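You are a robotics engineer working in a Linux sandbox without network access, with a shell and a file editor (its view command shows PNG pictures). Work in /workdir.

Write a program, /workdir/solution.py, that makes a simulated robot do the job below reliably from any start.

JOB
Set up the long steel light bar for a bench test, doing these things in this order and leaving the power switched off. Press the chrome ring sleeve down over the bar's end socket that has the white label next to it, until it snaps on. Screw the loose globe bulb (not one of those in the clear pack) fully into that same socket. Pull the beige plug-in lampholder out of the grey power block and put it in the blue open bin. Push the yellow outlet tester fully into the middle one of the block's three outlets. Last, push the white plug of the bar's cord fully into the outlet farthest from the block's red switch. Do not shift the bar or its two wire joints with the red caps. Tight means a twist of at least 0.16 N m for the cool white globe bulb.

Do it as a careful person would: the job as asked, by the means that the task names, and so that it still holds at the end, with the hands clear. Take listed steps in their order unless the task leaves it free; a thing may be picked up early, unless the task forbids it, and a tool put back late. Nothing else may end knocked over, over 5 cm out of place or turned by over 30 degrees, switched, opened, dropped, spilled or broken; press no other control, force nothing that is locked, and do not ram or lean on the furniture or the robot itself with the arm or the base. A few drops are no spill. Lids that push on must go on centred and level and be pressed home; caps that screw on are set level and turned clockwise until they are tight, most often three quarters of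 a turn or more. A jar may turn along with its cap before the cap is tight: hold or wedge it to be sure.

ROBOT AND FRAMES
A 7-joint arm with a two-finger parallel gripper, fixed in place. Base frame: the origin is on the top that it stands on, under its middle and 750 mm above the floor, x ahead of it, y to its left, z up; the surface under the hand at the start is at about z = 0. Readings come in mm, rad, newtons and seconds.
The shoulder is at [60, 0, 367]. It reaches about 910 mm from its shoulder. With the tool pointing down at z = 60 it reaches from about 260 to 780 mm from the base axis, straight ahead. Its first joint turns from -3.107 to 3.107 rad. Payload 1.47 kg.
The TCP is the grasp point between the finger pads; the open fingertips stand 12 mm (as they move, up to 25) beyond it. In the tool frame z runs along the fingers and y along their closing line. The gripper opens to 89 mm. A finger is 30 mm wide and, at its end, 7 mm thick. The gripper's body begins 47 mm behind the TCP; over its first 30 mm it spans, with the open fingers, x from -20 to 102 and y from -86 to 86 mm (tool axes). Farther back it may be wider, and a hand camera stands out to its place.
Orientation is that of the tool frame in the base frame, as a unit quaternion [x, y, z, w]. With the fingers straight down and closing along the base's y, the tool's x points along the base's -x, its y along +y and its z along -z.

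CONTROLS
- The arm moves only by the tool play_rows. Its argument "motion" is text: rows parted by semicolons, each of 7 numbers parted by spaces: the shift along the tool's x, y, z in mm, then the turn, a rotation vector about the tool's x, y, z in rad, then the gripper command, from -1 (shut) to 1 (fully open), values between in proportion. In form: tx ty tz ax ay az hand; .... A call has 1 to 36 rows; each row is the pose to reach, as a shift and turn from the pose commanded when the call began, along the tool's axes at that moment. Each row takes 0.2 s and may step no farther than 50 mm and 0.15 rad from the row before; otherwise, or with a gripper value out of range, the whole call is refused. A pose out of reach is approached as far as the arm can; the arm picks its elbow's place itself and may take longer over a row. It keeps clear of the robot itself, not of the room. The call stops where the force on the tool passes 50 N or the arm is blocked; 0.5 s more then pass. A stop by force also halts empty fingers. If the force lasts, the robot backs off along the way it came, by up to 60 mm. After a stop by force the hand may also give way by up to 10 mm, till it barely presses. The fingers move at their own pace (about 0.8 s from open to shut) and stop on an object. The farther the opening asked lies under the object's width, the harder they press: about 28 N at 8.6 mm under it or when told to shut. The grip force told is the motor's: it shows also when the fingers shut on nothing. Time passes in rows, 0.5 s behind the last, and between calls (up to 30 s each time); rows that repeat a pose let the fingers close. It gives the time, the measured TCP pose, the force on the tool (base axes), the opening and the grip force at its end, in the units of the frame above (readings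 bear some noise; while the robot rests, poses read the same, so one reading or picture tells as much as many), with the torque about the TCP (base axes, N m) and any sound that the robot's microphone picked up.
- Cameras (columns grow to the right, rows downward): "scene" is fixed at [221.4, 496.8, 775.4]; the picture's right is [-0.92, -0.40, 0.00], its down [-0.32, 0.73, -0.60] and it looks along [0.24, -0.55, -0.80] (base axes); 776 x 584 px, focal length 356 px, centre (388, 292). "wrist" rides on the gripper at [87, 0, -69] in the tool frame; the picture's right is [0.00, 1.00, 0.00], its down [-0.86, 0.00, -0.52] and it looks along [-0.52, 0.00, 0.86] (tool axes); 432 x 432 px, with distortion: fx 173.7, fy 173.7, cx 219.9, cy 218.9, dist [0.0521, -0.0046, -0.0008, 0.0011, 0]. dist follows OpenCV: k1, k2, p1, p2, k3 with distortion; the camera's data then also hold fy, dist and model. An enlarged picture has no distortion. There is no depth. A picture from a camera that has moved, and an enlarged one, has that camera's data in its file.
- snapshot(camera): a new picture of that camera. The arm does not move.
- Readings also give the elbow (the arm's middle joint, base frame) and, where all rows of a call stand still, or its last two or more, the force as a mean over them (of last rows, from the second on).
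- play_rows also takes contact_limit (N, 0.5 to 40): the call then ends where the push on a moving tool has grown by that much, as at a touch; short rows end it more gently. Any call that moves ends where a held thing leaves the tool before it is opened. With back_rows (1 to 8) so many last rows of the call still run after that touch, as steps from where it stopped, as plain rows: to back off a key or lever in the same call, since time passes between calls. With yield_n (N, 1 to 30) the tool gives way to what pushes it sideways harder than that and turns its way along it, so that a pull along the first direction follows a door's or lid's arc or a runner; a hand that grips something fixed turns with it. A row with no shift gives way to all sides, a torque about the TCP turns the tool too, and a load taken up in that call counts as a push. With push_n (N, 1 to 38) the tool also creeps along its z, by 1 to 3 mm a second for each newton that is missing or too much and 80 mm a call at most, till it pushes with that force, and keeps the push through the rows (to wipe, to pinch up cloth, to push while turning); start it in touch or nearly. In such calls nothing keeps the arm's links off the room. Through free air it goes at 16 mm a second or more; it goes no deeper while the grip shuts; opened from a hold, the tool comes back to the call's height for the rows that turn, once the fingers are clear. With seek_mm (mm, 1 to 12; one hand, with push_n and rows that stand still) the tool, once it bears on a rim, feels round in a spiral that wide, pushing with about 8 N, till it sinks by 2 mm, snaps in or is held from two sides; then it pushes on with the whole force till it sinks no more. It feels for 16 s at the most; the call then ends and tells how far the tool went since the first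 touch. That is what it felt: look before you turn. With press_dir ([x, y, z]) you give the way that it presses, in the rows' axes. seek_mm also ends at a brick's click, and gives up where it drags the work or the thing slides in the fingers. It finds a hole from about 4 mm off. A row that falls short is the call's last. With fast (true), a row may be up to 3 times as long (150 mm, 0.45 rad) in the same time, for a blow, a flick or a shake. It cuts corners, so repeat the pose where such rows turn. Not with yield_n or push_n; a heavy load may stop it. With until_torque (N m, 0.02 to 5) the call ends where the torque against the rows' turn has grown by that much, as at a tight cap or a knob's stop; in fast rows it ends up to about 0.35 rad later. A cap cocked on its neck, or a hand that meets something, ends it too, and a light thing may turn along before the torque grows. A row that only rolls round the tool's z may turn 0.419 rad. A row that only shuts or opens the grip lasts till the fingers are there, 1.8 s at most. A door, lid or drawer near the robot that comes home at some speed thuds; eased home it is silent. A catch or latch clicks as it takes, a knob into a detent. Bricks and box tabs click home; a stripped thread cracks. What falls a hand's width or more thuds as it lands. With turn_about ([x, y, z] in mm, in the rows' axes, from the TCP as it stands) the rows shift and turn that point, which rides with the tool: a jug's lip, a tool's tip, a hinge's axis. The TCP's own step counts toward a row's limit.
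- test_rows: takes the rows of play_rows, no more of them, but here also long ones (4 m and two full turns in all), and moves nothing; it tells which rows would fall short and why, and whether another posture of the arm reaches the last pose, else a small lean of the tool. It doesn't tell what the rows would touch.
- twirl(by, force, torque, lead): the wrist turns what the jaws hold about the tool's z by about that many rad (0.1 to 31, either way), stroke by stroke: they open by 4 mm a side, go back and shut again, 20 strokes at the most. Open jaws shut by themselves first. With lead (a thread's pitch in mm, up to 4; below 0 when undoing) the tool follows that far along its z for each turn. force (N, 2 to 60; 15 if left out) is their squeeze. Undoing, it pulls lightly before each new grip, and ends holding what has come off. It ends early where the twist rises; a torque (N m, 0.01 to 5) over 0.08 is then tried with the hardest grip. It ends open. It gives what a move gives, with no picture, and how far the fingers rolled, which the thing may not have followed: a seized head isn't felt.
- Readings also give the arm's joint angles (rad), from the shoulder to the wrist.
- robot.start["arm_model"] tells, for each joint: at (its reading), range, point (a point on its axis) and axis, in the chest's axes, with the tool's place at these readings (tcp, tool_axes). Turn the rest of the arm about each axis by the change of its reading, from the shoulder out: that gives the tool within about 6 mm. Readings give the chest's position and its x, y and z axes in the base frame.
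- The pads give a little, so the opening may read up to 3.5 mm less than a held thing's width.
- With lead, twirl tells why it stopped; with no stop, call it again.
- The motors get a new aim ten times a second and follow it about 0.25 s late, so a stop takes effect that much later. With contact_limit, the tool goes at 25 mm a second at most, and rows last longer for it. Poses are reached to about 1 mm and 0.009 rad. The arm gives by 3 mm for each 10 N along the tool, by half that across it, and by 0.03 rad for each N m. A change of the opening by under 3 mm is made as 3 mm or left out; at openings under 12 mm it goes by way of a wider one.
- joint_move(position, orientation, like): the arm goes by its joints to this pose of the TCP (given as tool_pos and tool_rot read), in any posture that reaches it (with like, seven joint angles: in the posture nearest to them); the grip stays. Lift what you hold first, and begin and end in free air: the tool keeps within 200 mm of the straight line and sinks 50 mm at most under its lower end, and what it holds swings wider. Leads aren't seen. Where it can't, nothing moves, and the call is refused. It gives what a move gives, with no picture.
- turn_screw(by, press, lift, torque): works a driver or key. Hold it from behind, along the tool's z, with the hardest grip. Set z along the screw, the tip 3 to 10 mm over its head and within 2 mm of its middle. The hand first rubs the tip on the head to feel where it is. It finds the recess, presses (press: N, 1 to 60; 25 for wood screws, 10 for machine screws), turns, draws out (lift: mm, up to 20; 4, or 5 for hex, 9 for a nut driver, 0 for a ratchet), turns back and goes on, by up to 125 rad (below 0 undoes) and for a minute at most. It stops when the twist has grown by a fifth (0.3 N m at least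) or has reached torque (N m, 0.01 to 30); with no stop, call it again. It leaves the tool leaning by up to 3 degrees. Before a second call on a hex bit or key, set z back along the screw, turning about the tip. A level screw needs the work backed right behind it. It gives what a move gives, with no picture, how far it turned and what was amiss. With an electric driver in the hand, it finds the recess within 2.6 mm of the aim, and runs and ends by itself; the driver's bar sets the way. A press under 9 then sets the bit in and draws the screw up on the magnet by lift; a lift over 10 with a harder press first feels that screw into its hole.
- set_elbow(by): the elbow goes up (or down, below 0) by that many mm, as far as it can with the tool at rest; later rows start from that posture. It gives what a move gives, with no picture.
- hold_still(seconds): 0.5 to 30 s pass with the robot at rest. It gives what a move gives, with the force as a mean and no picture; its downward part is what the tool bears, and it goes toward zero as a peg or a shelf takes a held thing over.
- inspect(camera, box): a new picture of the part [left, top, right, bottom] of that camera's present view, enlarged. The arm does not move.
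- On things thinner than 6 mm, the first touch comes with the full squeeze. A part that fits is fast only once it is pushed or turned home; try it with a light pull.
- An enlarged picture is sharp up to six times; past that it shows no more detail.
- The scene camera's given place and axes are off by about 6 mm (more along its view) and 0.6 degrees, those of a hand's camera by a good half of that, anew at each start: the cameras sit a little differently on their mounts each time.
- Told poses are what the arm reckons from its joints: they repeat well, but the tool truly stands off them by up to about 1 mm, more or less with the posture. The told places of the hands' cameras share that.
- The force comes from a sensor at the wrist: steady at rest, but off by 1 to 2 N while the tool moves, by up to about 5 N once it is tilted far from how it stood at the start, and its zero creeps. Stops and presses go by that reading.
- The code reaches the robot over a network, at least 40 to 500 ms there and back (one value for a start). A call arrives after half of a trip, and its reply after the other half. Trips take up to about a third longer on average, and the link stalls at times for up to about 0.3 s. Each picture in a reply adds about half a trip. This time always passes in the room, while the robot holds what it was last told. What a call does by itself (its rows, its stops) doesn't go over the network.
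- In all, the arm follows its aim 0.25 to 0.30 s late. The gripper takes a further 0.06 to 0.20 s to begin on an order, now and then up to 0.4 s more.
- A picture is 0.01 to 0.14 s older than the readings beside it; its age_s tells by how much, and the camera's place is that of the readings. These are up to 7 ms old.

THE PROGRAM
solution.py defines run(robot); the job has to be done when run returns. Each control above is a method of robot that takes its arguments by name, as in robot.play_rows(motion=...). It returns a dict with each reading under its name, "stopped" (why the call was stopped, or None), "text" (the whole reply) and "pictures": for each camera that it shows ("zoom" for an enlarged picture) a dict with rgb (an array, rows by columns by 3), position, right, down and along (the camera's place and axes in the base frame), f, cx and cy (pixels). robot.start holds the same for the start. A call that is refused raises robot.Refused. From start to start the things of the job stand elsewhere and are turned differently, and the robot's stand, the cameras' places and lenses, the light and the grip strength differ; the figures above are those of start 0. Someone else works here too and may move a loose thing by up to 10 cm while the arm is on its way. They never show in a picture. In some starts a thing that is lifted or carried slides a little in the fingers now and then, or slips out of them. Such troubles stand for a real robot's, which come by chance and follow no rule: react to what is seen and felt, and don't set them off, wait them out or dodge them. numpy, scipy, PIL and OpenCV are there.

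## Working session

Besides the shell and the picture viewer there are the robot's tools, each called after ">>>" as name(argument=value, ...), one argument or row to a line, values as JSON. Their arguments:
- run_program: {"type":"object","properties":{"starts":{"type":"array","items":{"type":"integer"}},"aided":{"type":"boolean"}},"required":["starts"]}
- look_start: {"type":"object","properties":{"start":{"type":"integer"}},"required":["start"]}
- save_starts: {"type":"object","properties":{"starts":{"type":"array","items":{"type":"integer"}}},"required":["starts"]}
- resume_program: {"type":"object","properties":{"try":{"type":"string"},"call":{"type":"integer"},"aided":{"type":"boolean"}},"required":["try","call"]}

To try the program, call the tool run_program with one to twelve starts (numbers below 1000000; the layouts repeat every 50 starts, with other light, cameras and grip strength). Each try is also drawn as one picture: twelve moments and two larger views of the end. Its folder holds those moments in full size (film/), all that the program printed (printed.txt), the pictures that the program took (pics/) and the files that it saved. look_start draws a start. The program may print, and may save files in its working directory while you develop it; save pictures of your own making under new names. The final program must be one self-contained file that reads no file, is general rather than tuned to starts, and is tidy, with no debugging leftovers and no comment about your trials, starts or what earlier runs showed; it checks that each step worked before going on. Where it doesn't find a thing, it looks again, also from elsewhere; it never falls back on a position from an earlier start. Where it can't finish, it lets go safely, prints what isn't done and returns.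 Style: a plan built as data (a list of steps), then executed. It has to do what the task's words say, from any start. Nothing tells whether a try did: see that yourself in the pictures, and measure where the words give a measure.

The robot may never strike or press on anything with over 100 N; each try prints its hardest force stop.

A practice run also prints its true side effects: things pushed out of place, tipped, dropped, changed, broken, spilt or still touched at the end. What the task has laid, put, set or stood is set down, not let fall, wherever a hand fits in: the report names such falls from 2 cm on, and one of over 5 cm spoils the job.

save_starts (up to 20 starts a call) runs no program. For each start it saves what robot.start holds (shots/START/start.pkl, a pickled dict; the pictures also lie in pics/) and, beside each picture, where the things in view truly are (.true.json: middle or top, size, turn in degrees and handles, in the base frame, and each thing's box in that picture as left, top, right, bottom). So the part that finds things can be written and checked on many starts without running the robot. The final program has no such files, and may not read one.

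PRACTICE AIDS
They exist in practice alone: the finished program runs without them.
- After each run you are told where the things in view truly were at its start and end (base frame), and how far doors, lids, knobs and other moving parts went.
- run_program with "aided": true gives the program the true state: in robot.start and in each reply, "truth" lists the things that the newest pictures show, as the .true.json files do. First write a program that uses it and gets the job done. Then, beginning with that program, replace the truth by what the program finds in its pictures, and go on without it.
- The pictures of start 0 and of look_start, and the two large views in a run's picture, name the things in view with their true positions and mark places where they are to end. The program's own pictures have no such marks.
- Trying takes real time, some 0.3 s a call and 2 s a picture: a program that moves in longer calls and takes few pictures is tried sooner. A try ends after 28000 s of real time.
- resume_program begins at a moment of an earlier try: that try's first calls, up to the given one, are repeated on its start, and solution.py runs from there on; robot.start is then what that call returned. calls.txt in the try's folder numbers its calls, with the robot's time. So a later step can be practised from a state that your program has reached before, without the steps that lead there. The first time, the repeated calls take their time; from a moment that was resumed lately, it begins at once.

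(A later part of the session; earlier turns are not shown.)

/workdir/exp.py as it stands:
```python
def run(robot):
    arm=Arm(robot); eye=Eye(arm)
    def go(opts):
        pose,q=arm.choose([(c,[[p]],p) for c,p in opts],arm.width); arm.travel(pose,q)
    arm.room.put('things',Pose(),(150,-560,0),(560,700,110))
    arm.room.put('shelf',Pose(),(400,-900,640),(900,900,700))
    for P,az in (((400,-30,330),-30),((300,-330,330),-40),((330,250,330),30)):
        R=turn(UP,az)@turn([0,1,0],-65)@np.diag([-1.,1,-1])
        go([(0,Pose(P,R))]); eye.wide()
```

```bash
cd /workdir && ls && wc -l src/* && cat build.sh && cat hooks.py
```

```text
__pycache__
base.py
bp.py
build.sh
dev.py
dv.py
ed.py
exp.py
exp_collect.py
held.py
held2.py
hm.py
hooks.py
kin.py
lay.py
lg.sh
lg2.sh
lib.py
log.txt
mont.py
mounts.pkl
off.py
om.py
pics
plan.py
pt.py
pt2.py
res.py
runs
sh.sh
shots
show.py
solution.py
sp.py
src
src_v1
start0
t1.py
t2.py
t3.py
t4.py
t5.py
t6.py
tab.py
tab2.py
tab3.py
v
vis.py
  126 src/1_geometry.py
  354 src/2_arm.py
  297 src/3_eye.py
  111 src/4_things.py
  308 src/5_bench.py
  479 src/6_job.py
 1675 total
#!/bin/bash
# build.sh final | dev | exp
cd /workdir
case $1 in
 final) cat src/*.py > solution.py;;
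 dev) cat src/*.py dev.py > solution.py; [ -f hooks.py ] && cat hooks.py >> solution.py;;
 exp) cat src/*.py exp.py dev.py > solution.py; [ -f hooks.py ] && cat hooks.py >> solution.py;;
esac
cat src/*.py > lib.py
python -m py_compile solution.py && wc -l solution.py
RESUME=b'eJzdWHt4E1UWT2hT2lpctMKqBY0VEaWEJKUlvJzhOdhAeRRRCqWdJNPMtJNMmEz6gKJF3t/GtdBxd0VXWWpXcEHdxWWhC0xEV0FxPz584IuPlyi2CGVFeWr3ztw7ebS0mbLf8u2394/cufeec8/v/M45d+6kNvGZt+7WKW2xOCio94pT7fqgwS+QvCDKMz39AufzUS4xP5goUFWC+JhXr9MJjIcaaTSbzKkCx7HFPs4/0jh32DCbyZplHGKx5JosWcZsq8VkLoICPCcAASCfZbTIP2b0U5Tq5LwC6RSKSzneSakykWUP56G8Qsd5N88AVHxxJeMS6JFGm800PLWU8brBFNpJBlfGMV7BSHrdLCUDHGIx2bKHAYRm0wjrcBmKZQQYWk1Ws03e1zbMJk8Oy5HnLLmWolSKdXCVQNOSmyO7ZDVbZQQ5OTYFOk35BSPwnREYzqtgtCibAxKyc4dHRMgqxfxcxXWwbjabrdCPLMUxZajyguaQszKFRSKgHhAuEjrUgskq7WKROIjAaxKy5UaEipJK5UbgQm9FkEKSgH9FUt2AwFrRQ3hGfaCCvWJiEqt3DfEkGKO4cr1iYiYS+Oys/aB9EEyLDlyUk2nR4VO2l356rLdj6sF/EdJ3m658w/5qAoF9f+eLuyv2vkHgenWmJfPAyZKxqwnsQjZkBdc/3DQ/B1tMBQ1KPCFnrga0yuAQKb7Eh5DeHBtZRR7b8azc1hHSPvSAV7Qi+agwy7KKuMqv9GDu8ZZ+44dEiFCW1dkOcaCuTaMqR1HBFJL3FHs4F8UqBdqDFBA3jxY0nO7xPeBmy8d1oS2JgJv+9DtrfzwFCHhl14kruxYBbgZsHfPaUxdlbi57zr77Elia7LslNf0JwA0PiKZU/KFkbsKaB1bVETh6UHCFdNbZbW/2OULguuqPv2pYej/Vuaz0yj/P/GL01pMEnjJxp77BO7Qr2csrmdNZX1Fg9vPah0sXFXciC1D65JxQUeL5naabluX5auTZKUomEjh1SYkt1S5DpiM599dKecHl6nlQKZRXi5aZvtqXa/QwiyIlO+e0ogCcTCSrmHAmdZELSiad+dpycX2diZAONC6sYjPpdon2XoOhYOAv9xDYqR33bni+ch2BnbCSNRmfz4DLR67K01UE9mWRcxUlvkZI3xyoWfbXL9+By8deXrFnYO3vCamZTvnomdsHE9Lu76eW9b1rGlxuXvdR1ugXvgNye+1F+53nCGz8pgfNj1jJdkmehx6kSBYn+VnGBetlNWxUMEFw+sR27CCfQ0QaZCeYohxo0bWm7kpg2dB6uOggDHU2XGsqnrgoA8FkH+MUAjwwJteawe+kvJTymBw+HYJ9vQGPr9pU7OR4yuQJsAJD8jxZLQbTinkKnKV+gQ84BbFeDBoUSTHY0+uCIvWiXbdcHK93iCvFmeIgu96esFykpwYNLqHaR8kqPUpt4upVcDUhqB8t5ufn57WBpvzYdYLoWD3+9g9kcvaX40rCjlqG+qW4CJZBZTNuWhDpKfQ02Ro9I9rWHKCdcmm9e2vzN9KV98/se2vcSUnNIEU70cVVertQPrbwtleJY0elnq19J0+/ehzbNfM39/w6cEKCpkmW87q70B5XcvJA5hefYXlpPQav7HtYaiqXwXwLtfWl4C2xgFFSIdjDWQVGVbBkwagajHg0MpBuqtgvEtgL22e0LL9rezCBdzvE/EDQUMkzfqFdwDpHo1Tiigp8nWzyjqKQsjtdpZHGte8/MVlaXIRB8lox0vqI+cFN2ZgmGje9lI+nky3YkPH9Wo7nFkqzhAG/bas7immjUZV+t2n7U0mtkyS0m0Ij7Qfn2jbFNURieQ188UISy+ehUak8UiUTXTJxHS0aoMVBc8c9dOqzza9gIOa3+w/xEsSdJw31Nuh3GmZiMTlkgK+rYBJPuhgSPIQD1rgkacDhoRl0ZX4gEAgmlHEOWGgOlnOWg3vPdM5PdeH3D3df7p98yIPj978cTCPp0MixSx69mj5BCdg1tOwJKxS9yR/eebDPz21nsa3OZaM+uXd2OOPRGFPXdV22ViU6K4E7pSzH8SL9R+1Io/m5gUgTHGTXOGXpWnIB7pKzYCMHCywUn9Etr763wX3wLOY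rWCd+drEpjBONMXW9M4RtSjur4kzysaQTnbqpLOnx0RzrorqGXvfS6qK93GJ8YuUD5lljA6FP335POnZfflzoL+i37b7puaPYaPqW9I2FLdKseaMWtjxdghXmB441FLZg95wf2yMdrJ//XN97Y3YJtrlP0ZE3FpRKzcvtc3uDt8mY/e8+fyECPcHBeLvE6dq4YvvJoYtxd97uQ8OHB2AqhGbGxfnD2xMzXv/5rFT/8rzB6wvWRo5pOMbUda0UC+DSGofSv6x9KzN5pQdvPMePGKTW14dT4kLtJEvD0NRxbFa3doCOoCY6AqyjW2n7KXbftowNBRqBtsYtn3jrKqd+lqIqqLhQdaUIaj2qMN2kGww1oJyxlX4RfO739Dt5qhJ849N5wAMnyYIzol6kZ8dePujCjleP8ck1WM78pn0DcXEFkAJlG2BZsNEqcFUCBVwe+ZoLgJ05cOVDFymBdLCUOCguT9doN5anOPjwF0MxvW5OqBN8sVp4TI+8CpMlACadHBvweLumSLn2peXD+8qz+2D5tFbc4FTqbgirtVDUoT2keGWfBLiR/57yuv4PssfoCCk9Xh6Kgy9a62gJjrRgr5uDt8+eRHDZFTQQhBciABT8ZFi07H87d/Cnryt3IK32u2RmHBzn+e8ws52pvzX7xwasZsbrg5udzRgzfefFwTcfxwb+5GuqyNiCTagcVWO547hk2jr5wqGCZsycOQRfelq9EpWMnsbead7a+Gfp+qpKU+pEtc3HrLbbMp+EVTVEqSqaYksVav5G74oLIOTGIUHqydcpQTEZH4RaunxcHSsAlKStJFlWs/3aRe3sayJAtR91AoftJzt48MqiBL92DvhYDCWLu8UBatEc9HSS4PpICZohgNMUQll7XTQshFp4IAIhycPwPPia0YqgVYB7rWfw60HwNOxDT0Ylgnzh1x4EEu6QvBrZr9YSBFXLvCZGy+6S7YNvX1qz/Tof3KF2UnciYFbTtxjZnxjxP8FHeTWbxx9B5md3xzxeiMzOQn12xPxNynXQxTMVlPYsUGHohG7BQN7XkkgLC8OgGzWXAAaVca47poEpmAgFCPiEiOk9sul/0O/HP4TyoMna4bAPTdDyfqrNQ6ZrkPc5oQ7XPz8nH0WiViA6Yyim1wZEZ8Rj+wGKlj0VIOjFCTTFGyEOv3YgAyAAI6ovjUAGICYWdQBCH5VNn6C/1RyM0CzUz+xWMNRKQJcFEIWyVL1OB6yX9QJ9WTr4ie++LRTb52py34bH9hEM9FXZ/bYygybr7dtD/8l1aSCwflC2/jH9RXzT1lBMXztFk2krHttHOX5GNn2OvhDf9Dhk2oz6LE2mxyGTZtRnhes/IP9hGfAKXX/G150bu+6TN6WUeebN0y5dwGpvXXmkX3J63Fviji+5bU1tZ7HGR0f/6TxVhj23wzBszJrHpZTf7ZU2ZpRJpw6fbjws/0uzxpxhq/Zjl57fdTrrD49jG/5ev7R/iV86kjnt6y2Rf3F6cuBlwXjdol0XMP0b4aDb6A=='
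FIRST=8
LAST=10
def top(job):
    job.look_at(job.by_bar(-110, 170), 420, slant=0); job.eye.wide()
_c1 = carry_out; SCENE = False
def carry_out(job, step):
    r = _c1(job, step)
    if step.title.startswith(('pay', 'push the plug')): log('NOTE mark', job.mark); top(job)
    return r
```

```bash
cd /workdir && cat src/1_geometry* src/2_arm*
```

```text
"""Sets up a steel light bar for a bench test.

The hand camera finds every thing; the arm then works through the list of
steps in build_plan(). Lengths are in mm, forces in N and named angles in
degrees. All places are in the base frame unless a thing's own frame is named.
"""
import itertools
from collections import namedtuple
from functools import lru_cache, partial

import cv2
import numpy as np
from scipy import ndimage, optimize
from scipy.spatial.transform import Rotation

UP = np.array([0.0, 0.0, 1.0])
norm = np.linalg.norm


class Trouble(Exception):
    """Something did not go as it should; the step may be tried again."""


class OutOfReach(Trouble):
    """The arm has no way to a pose."""


class Moved(Trouble):
    """A thing is not where it was seen."""


class BadHold(Trouble):
    """A thing has to be laid down and taken anew."""


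# ---------------------------------------------------------------- geometry

def unit(v):
    v = np.asarray(v, float)
    return v / np.maximum(norm(v, axis=-1, keepdims=True), 1e-9)


def level(azimuth):
    """The level direction with this azimuth."""
    return np.array([np.cos(np.radians(azimuth)), np.sin(np.radians(azimuth)), 0.0])


def azimuth_of(v):
    return np.degrees(np.arctan2(v[1], v[0]))


def wrapped(angle):
    return (angle + 180) % 360 - 180


def turn(axis, angle):
    return cv2.Rodrigues(unit(axis) * np.radians(angle))[0]


def turn_vector(R):
    return Rotation.from_matrix(R).as_rotvec()


def axes_from(z, x):
    """The rotation with this z axis whose x axis lies nearest to x."""
    z = unit(z)
    x = unit(x - z * (z @ x))
    return np.column_stack([x, np.cross(z, x), z])


def pointing_down(azimuth, tilt=0.0):
    """Tool axes with the camera on the side of azimuth and the fingers tilted to that side."""
    return turn(UP, azimuth) @ turn([0, 1, 0], -tilt) @ np.diag([1.0, -1.0, -1.0])


def grid(*spans):
    return np.array(list(itertools.product(*spans)), float)


class Pose:
    """A position and a rotation. Calling it takes points from its frame to the outer one."""

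    def __init__(self, p=(0, 0, 0), R=np.eye(3)):
        self.p, self.R = np.array(p, float), np.array(R, float)

    def __call__(self, points):
        return np.asarray(points, float) @ self.R.T + self.p

    def __matmul__(self, other):
        return Pose(self(other.p), self.R @ other.R)

    def local(self, points):
        return (np.asarray(points, float) - self.p) @ self.R

    def inverse(self):
        return Pose(-self.p @ self.R, self.R.T)

    def moved(self, shift):
        return Pose(self.p + shift, self.R)

    def raised(self, height):
        return self.moved(height * UP)

    def backed(self, distance):
        return self.moved(-distance * self.R[:, 2])

    def angle_to(self, other):
        return np.degrees(norm(turn_vector(self.R.T @ other.R)))

    @property
    def yaw(self):
        return azimuth_of(self.R[:, 0])


def standing(x, y, z=0.0, yaw=0.0):
    return Pose([x, y, z], turn(UP, yaw))


def curve(start, points, end, step=50):
    """Poses from start to end by way of some points, turning evenly as they go."""
    corners = np.array([start.p, *points, end.p])
    marks = np.r_[0, np.cumsum(norm(np.diff(corners, axis=0), axis=1) + 1e-6)]
    whole = turn_vector(start.R.T @ end.R)
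    return [Pose([np.interp(share * marks[-1], marks, values) for values in corners.T],
                 start.R @ Rotation.from_rotvec(share * whole).as_matrix())
            for share in np.linspace(0, 1, int(max(marks[-1] / step, norm(whole) / 0.3)) + 2)[1:]]


# ---------------------------------------------------------------- the arm and the room

FULL_OPENING = 88.9
WRIST_LENGTH = 247.0        # from the TCP back to the wrist's bend
ELBOW_RANGE = 0.82, 3.06    # rad; it jams where stretched straight, and the arm meets itself where folded


def tip_length(width):
    """How far the fingertips stand beyond the TCP at this opening."""
    return np.sqrt(55 ** 2 - (width / 2 - 9) ** 2) - 30


@lru_cache(maxsize=None)
def hand_points(opening):
    """Points along the edges of the fingers, their links, the gripper's body and the camera, in the tool frame."""
    half, tip, knuckle = opening / 2, tip_length(opening), (52 + 0.39 * opening, -42 - 0.3 * opening)
    edges = [[(x, half + 7, tip), (x, half + 13, tip - 10), (x, half + 13, tip - 43)] for x in (-16, 0, 16)]
    edges += [[(x, half + 13, tip - 43), (x, *knuckle), (x, 50, -90)] for x in (-7, 7)]
    edges += [[(-33, 45, -150), (-20, 50, -48), (30, 50, -48), (37, 45, -150)], [(0, 50, -48), (0, 52, -170)],
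              [(-20, 15, -48), (-57, 18, -83), (-57, 18, -120)],
              [(30, 15, -48), (80, 21, -76), (98, 21, -65), (110, 21, -87), (90, 21, -101), (37, 15, -128)]]
    points = np.vstack([np.linspace(a, b, int(norm(np.subtract(b, a)) / 25) + 2)
                        for edge in edges for a, b in zip(edge, edge[1:])])
    return np.unique(np.vstack([points, points * (1, -1, 1)]), axis=0)


class Kinematics:
    """Joint angles to tool pose and back."""

    def __init__(self, start):
        model, chest = start["arm_model"], np.array(start["chest position"])
        self.rest = np.array(model["at"])
        self.low, self.high = np.array(model["range"]).T
        self.low[3], self.high[3] = ELBOW_RANGE
        self.points, self.axes = np.array(model["point"]) + chest, unit(model["axis"])
        self.tool = Pose(np.array(model["tcp"]) + chest, np.array(model["tool_axes"]).T)
        self.shoulder = self.points[1]

    def forward(self, q):
        """The tool's pose, and a point and the direction of each joint's axis."""
        turns = Rotation.from_rotvec(self.axes * (q - self.rest)[:, None]).as_matrix()
        R, t = np.eye(3), np.zeros(3)
        points, axes = np.empty((2, 7, 3))
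        for i in range(7):
            points[i], axes[i] = R @ self.points[i] + t, R @ self.axes[i]
            R = R @ turns[i]
            t = points[i] - R @ self.points[i]
        return Pose(t, R) @ self.tool, points, axes

    def solve(self, pose, q):
        """The posture near q that reaches the pose with the elbow up, or None."""
        for attempt in range(45):
            tool, points, axes = self.forward(q)
            miss = np.r_[(pose.p - tool.p) / 300, cv2.Rodrigues(pose.R @ tool.R.T)[0].ravel()]
            jacobian = np.vstack([np.cross(axes, tool.p - points).T / 300, axes.T])
            inverse = np.linalg.solve(jacobian @ jacobian.T + 1e-3 * np.eye(6), jacobian).T
            step = inverse @ miss
            if attempt < 25:
                ease = np.clip(q, self.low + 0.3, self.high - 0.3) - q
                ease[2] -= 0.5 * q[2]
                step += 0.8 * (ease - inverse @ jacobian @ ease)
            size = np.abs(step).max()
            if size < 0.01 and np.abs(miss).max() < 0.002:
                return q
            q = np.clip(q + step * min(1, 0.5 / max(size, 1e-9)), self.low + 0.03, self.high - 0.03)
        return None

    def postures(self, pose):
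        """The different postures that reach a pose."""
        wrist = pose.backed(WRIST_LENGTH).p - self.shoulder
        found = []
        if norm(wrist) > 780:
            return found
        for twist, bend in (0, 1.2), (1.3, 1.0), (-1.3, 1.0), (0, -0.6):
            seed = np.array([np.arctan2(wrist[1], wrist[0]), 0, 0, 2.1, twist, bend, 0])
            x = self.forward(seed)[0].R.T @ pose.R[:, 0]
            roll = np.arctan2(x[1], x[0])
            for seed[6] in [roll] if abs(roll) < 2.2 else [2.6, -2.6]:
                q = self.solve(pose, seed.copy())
                if q is not None and all(np.abs(q - other).max() > 0.3 for other in found):
                    found.append(q)
        return found

    def strain(self, q):
        """Grows toward the joints' ends and with a swung-out elbow."""
        room = np.minimum(q - self.low, self.high - q)
        room[3] += 0.25
        return 12 * (np.maximum(0.5 - room, 0) ** 2).sum() + 0.5 * q[2] ** 2 + 0.25 * q[4] ** 2 + 0.1 * q[6] ** 2


class Room:
    """What the arm has to keep clear of, as named boxes with rounded edges."""

    def __init__(self):
        self.solids = {}
        self.put("table", Pose(), (-2000, -2000, -100), (2000, 2000, 0))

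    def put(self, name, pose, low, high, rounding=0.0):
        self.solids[name] = pose, np.array(low, float), np.array(high, float), rounding

    def remove(self, name):
        self.solids.pop(name, None)

    def gap_to(self, name, points):
        """Each point's distance from one solid."""
        return self.gaps(points, skip=set(self.solids) - {name})

    def gaps(self, points, skip=()):
        """Each point's distance from the nearest solid."""
        poses, low, high, rounding = zip(*(solid for name, solid in self.solids.items() if name not in skip))
        local = (np.atleast_2d(points) - np.array([[pose.p] for pose in poses])) @ np.array([pose.R for pose in poses])
        beyond = np.maximum(np.array(low)[:, None] - local, local - np.array(high)[:, None])
        gaps = norm(np.maximum(beyond, 0), axis=2) + np.minimum(beyond.max(axis=2), 0)
        return (gaps - np.array(rounding)[:, None]).min(axis=0).reshape(np.shape(points)[:-1])


class Arm:
    """Plans and makes the moves, and keeps the newest readings."""

    def __init__(self, robot):
        self.robot, self.kin, self.room = robot, Kinematics(robot.start), Room()
        self.sounds, self.refused = "", []
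        self.take(robot.start)
        self.aim = self.pose    # the pose last commanded
        self.opening = self.width if self.reply["finger_force"] < 5 else 0.0
        self.room.put("column", Pose(self.kin.shoulder), (0, 0, -400), (0, 0, 30), 70)
        self.room.put("stand", Pose(), (-145, -218, 0), (135, 218, 100))
        eye = np.array(robot.start["pictures"]["scene"]["position"])
        post = np.array([-105, np.sign(eye[1]) * 170, eye[2] + 40])
        self.room.put("post", Pose(post), (0, 0, -1000), (0, 0, 0), 30)
        self.room.put("boom", Pose(post, axes_from(eye - post, UP)), (0, 0, 0), (0, 0, norm(eye - post)), 45)

    def take(self, reply):
        self.reply = reply
        self.pose = Pose(reply["tool_pos"], Rotation.from_quat(reply["tool_rot"]).as_matrix())
        self.q, self.width = np.array(reply["joint angles"]), reply["gripper_width"]
        self.force, self.moment = np.array(reply["contact_force"]), np.array(reply["moment"])
        self.sounds += "".join(line for line in reply["text"].splitlines() if line.startswith("heard"))
        return reply

    # Planning

    def hand_gap(self, pose, opening, skip=()):
        """The least distance between the hand and the room; fingertips may go near the table."""
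        points = hand_points(round(opening))
        gaps = self.room.gaps(pose(points), (*skip, "table"))
        wrist = self.room.gaps(pose([(0, 0, -z) for z in (160, 190, 220, WRIST_LENGTH)]), skip) - 44
        return min(gaps.min(), wrist.min(), pose(points[points[:, 2] < -35])[:, 2].min())

    def link_gap(self, q, skip=()):
        """The least distance between the forearm and the room."""
        points = self.kin.forward(q)[1]
        forearm = np.linspace(points[3], points[4], 7)
        return min(self.room.gaps(forearm[:4], (*skip, "column")).min(),
                   self.room.gaps(forearm[4:], skip).min()) - 55

    def rate(self, path, opening, skip=()):
        """The cost and the first posture of the best way to follow these poses in one go."""
        best = np.inf, None
        gap = min(self.hand_gap(pose, opening, skip) for pose in path if pose is not self.pose)
        if gap < 3:
            return best
        for first in [self.q] if path[0] is self.pose else self.kin.postures(path[0]):
            if any(np.abs(first - q).max() < 0.15 for q in self.refused):
                continue
            q, worst, least = first, 0.0, gap
            for pose in path:
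                before, q = q, self.kin.solve(pose, q)
                if q is None or np.abs(q - before).max() > 1.7:
                    break
                worst, least = max(worst, self.kin.strain(q)), min(least, self.link_gap(q, skip) + 3)
            else:
                cost = worst + max(0.0, 20 - least) / 10 + 0.02 * ((first - self.q) ** 2).sum()
                if least >= 3 and cost < best[0]:
                    best = cost, first
        return best

    def choose(self, options, opening, skip=(), good=0.5):
        """Picks among (penalty, paths, label); gives the label, its very first pose and the posture there.

        Every path of an option has to be within reach. A cost within `good` of
        the best that could still come ends the search.
        """
        best = np.inf, None
        for penalty, paths, label in sorted(options, key=lambda option: option[0]):
            if penalty + good >= best[0]:
                break
            total, postures = penalty, []
            for path in paths:
                cost, q = self.rate(path, opening, skip)
                total += cost / len(paths)
                postures.append(q)
                if total >= best[0]:
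                    break
            else:
                best = total, label, paths[0][0], postures[0]
        if best[1] is None:
            raise OutOfReach("there is no way to reach it")
        return best[1:]

    def leant(self, tips, R, axis=None):
        """The tool with its fingertips at a point, leant about an axis as far as the arm's reach calls for."""
        axis = np.cross(UP, tips - self.kin.shoulder) if axis is None else axis
        for lean in sorted(range(-60, 61, 3), key=abs):
            tool = Pose(tips, turn(axis, lean) @ R).backed(tip_length(18)).raised(15 * abs(level(lean)[1]))
            if 290 < norm(tool.backed(WRIST_LENGTH).p - self.kin.shoulder) < 695:
                break
        return tool

    def travel_gap(self, q):
        tool = self.kin.forward(q)[0]
        load = self.room.gaps(tool([(0, 0, 30)]))[0] - 35
        return min(self.hand_gap(tool, self.width), self.link_gap(q), load)

    def is_free(self, stops):
        """Whether the joints can go straight from each of these postures to the next."""
        way = np.vstack([np.linspace(a, b, int(np.abs(b - a).max() / 0.1) + 3)[1:] for a, b in zip(stops, stops[1:])])
        ends = [(q, self.travel_gap(q) - 4) for q in (stops[0], stops[-1])]
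        return all(self.travel_gap(q) >= min(25, *(gap + 15 * np.abs(q - end).max() for end, gap in ends))
                   for q in way[:-1])

    def detours(self, a, b):
        """Lists of postures by which the arm might go from a to b, the plainest first."""
        def shifted(q, height, inward=0):
            tool = self.kin.forward(q)[0]
            found = self.kin.solve(tool.moved(height * UP - inward * level(azimuth_of(tool.p))), q)
            return q - (0, height / 400, 0, 0, 0, 0, 0) if found is None else found

        def tucked(q):
            return np.array([q[0], -0.45, 0, 2.6, 0, 1.0, q[6]])

        middle = (a + b) / 2
        yield []
        for height in 50, 110, 180:
            yield [shifted(middle, height)]
            yield [shifted(a, height), shifted(b, height)]
        yield [shifted(a, -70, 130)]
        yield [tucked(middle)]
        yield [shifted(a, 110), tucked(middle), shifted(b, 110)]
        yield [shifted(a, 110), tucked(a), tucked(b), shifted(b, 110)]
        for height in 60, 120:
            above = shifted(a, height), shifted(b, height)
            for scatter in np.random.default_rng(height).normal(0, 0.4, (50, 7)):
                between = np.clip((middle + tucked(middle)) / 2 + scatter, self.kin.low + 0.1, self.kin.high - 0.1)
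                yield [above[0], between, above[1]]

    def route(self, goal):
        """Postures that lead to the goal through free air."""
        for between in self.detours(self.q, goal):
            stops = [self.q, *between, goal]
            if self.is_free(stops):
                return stops
        raise OutOfReach("there is no free way for the arm")

    # Moving

    def approach(self, options, opening, skip=()):
        """Travels to the beginning of the best option that there is a way to, and gives its label."""
        for _ in range(5):
            label, pose, posture = self.choose(options, opening, skip)
            try:
                self.travel(pose, posture)
                return label
            except OutOfReach:
                self.refused.append(posture)
        raise OutOfReach("there is no free way for the arm")

    def travel(self, pose, goal):
        """Goes through free air to a pose, in the given posture."""
        stops = self.route(goal)
        postures = [q for a, b in zip(stops, stops[1:])
                    for q in np.linspace(a, b, int(np.abs(b - a)[:6].max() / 0.6) + 2)[1:]]
        for q in postures:
            tool = pose if q is postures[-1] else self.kin.forward(q)[0]
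            quaternion = Rotation.from_matrix(tool.R).as_quat()
            try:
                self.take(self.robot.joint_move(position=tool.p.tolist(), orientation=quaternion.tolist(),
                                                like=q.tolist()))
                self.aim = self.pose if self.reply["stopped"] else tool
            except self.robot.Refused as refusal:
                way = [self.pose, *curve(self.pose, [], tool)]
                if self.rate(way, self.width)[1] is None:
                    raise OutOfReach(f"a move was refused: {refusal}") from None
                self.line(tool, stride=25)
            if self.reply["stopped"]:
                raise Trouble(f"a move was stopped: {self.reply['stopped']}")

    def play(self, rows, **options):
        """Plays rows of a shift and a turn along the tool's axes; tells whether they were stopped."""
        hand = np.clip(2 * self.opening / FULL_OPENING - 1, -1, 1)
        motion = "; ".join(" ".join(f"{value:.5f}" for value in (*row, hand)) for row in rows)
        reply = self.take(self.robot.play_rows(motion=motion, **options))
        end = self.aim @ Pose(rows[-1][:3], Rotation.from_rotvec(rows[-1][3:]).as_matrix())
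        short = "out of reach" in reply["text"]
        self.aim = self.pose if reply["stopped"] or short or "push_n" in options else end
        if short and not reply["stopped"] and norm(self.pose.p - end.p) > 3:
            raise Trouble("the arm fell short of a pose")
        return bool(reply["stopped"])

    def line(self, pose, stride=40.0, touch=None):
        """Goes straight to a pose. With touch, a push of that size ends it; tells whether one did."""
        options = {"contact_limit": touch} if touch else {}
        while True:
            end = np.r_[self.aim.local(pose.p), turn_vector(self.aim.R.T @ pose.R)]
            if norm(end[:3]) < 0.2 and norm(end[3:]) < 0.003:
                return False
            count = int(max(norm(end[:3]) / stride, norm(end[3:]) / min(0.13, stride / 150))) + 1
            stopped = self.play(np.linspace(np.zeros(6), end, count + 1)[1:37], **options)
            if stopped or count <= 36:
                return stopped

    def settle(self, pose):
        """In free air, takes out what is left between the tool and a pose close by."""
        self.line(pose, stride=10)
        for _ in range(3):
            if norm(self.pose.p - pose.p) > 1.2 or self.pose.angle_to(pose) > 0.8:
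                self.aim = self.pose
                self.line(pose, stride=10)

    def grip(self, opening):
        """Sets the opening (0 shuts the fingers on what lies between them) and gives the width."""
        self.opening = opening
        self.play(np.zeros((2, 6)))
        return self.width

    def nudge(self, shift, **options):
        """One row that shifts the tool's aim; tells whether it was stopped."""
        return self.play([np.r_[shift @ self.aim.R, 0, 0, 0]], **options)

    def press(self, most):
        """Pushes straight down, ever harder, till the force is `most`.

        The arm bends aside under the load, so its aim is led the other way.
        """
        place, idle = self.pose.p.copy(), self.force[2]
        for _ in range(60):
            load, bend = self.force[2] - idle, self.aim.p - self.pose.p
            step = np.clip((most - load) / 4, 1.0, 1.5)
            aside = 0.8 * (place - self.pose.p) + step * bend / max(-bend[2], 3)
            if load >= most or self.nudge(np.r_[np.clip(aside[:2], -2, 2), -step]):
                return

    def add_load(self, share):
        """Changes the present push by a share of itself."""
        self.nudge(share * (self.aim.p - self.pose.p))

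    def listen(self):
        self.sounds = ""

    def heard(self, sound):
        """Whether this sound has come since the last listen()."""
        return sound in self.sounds
```

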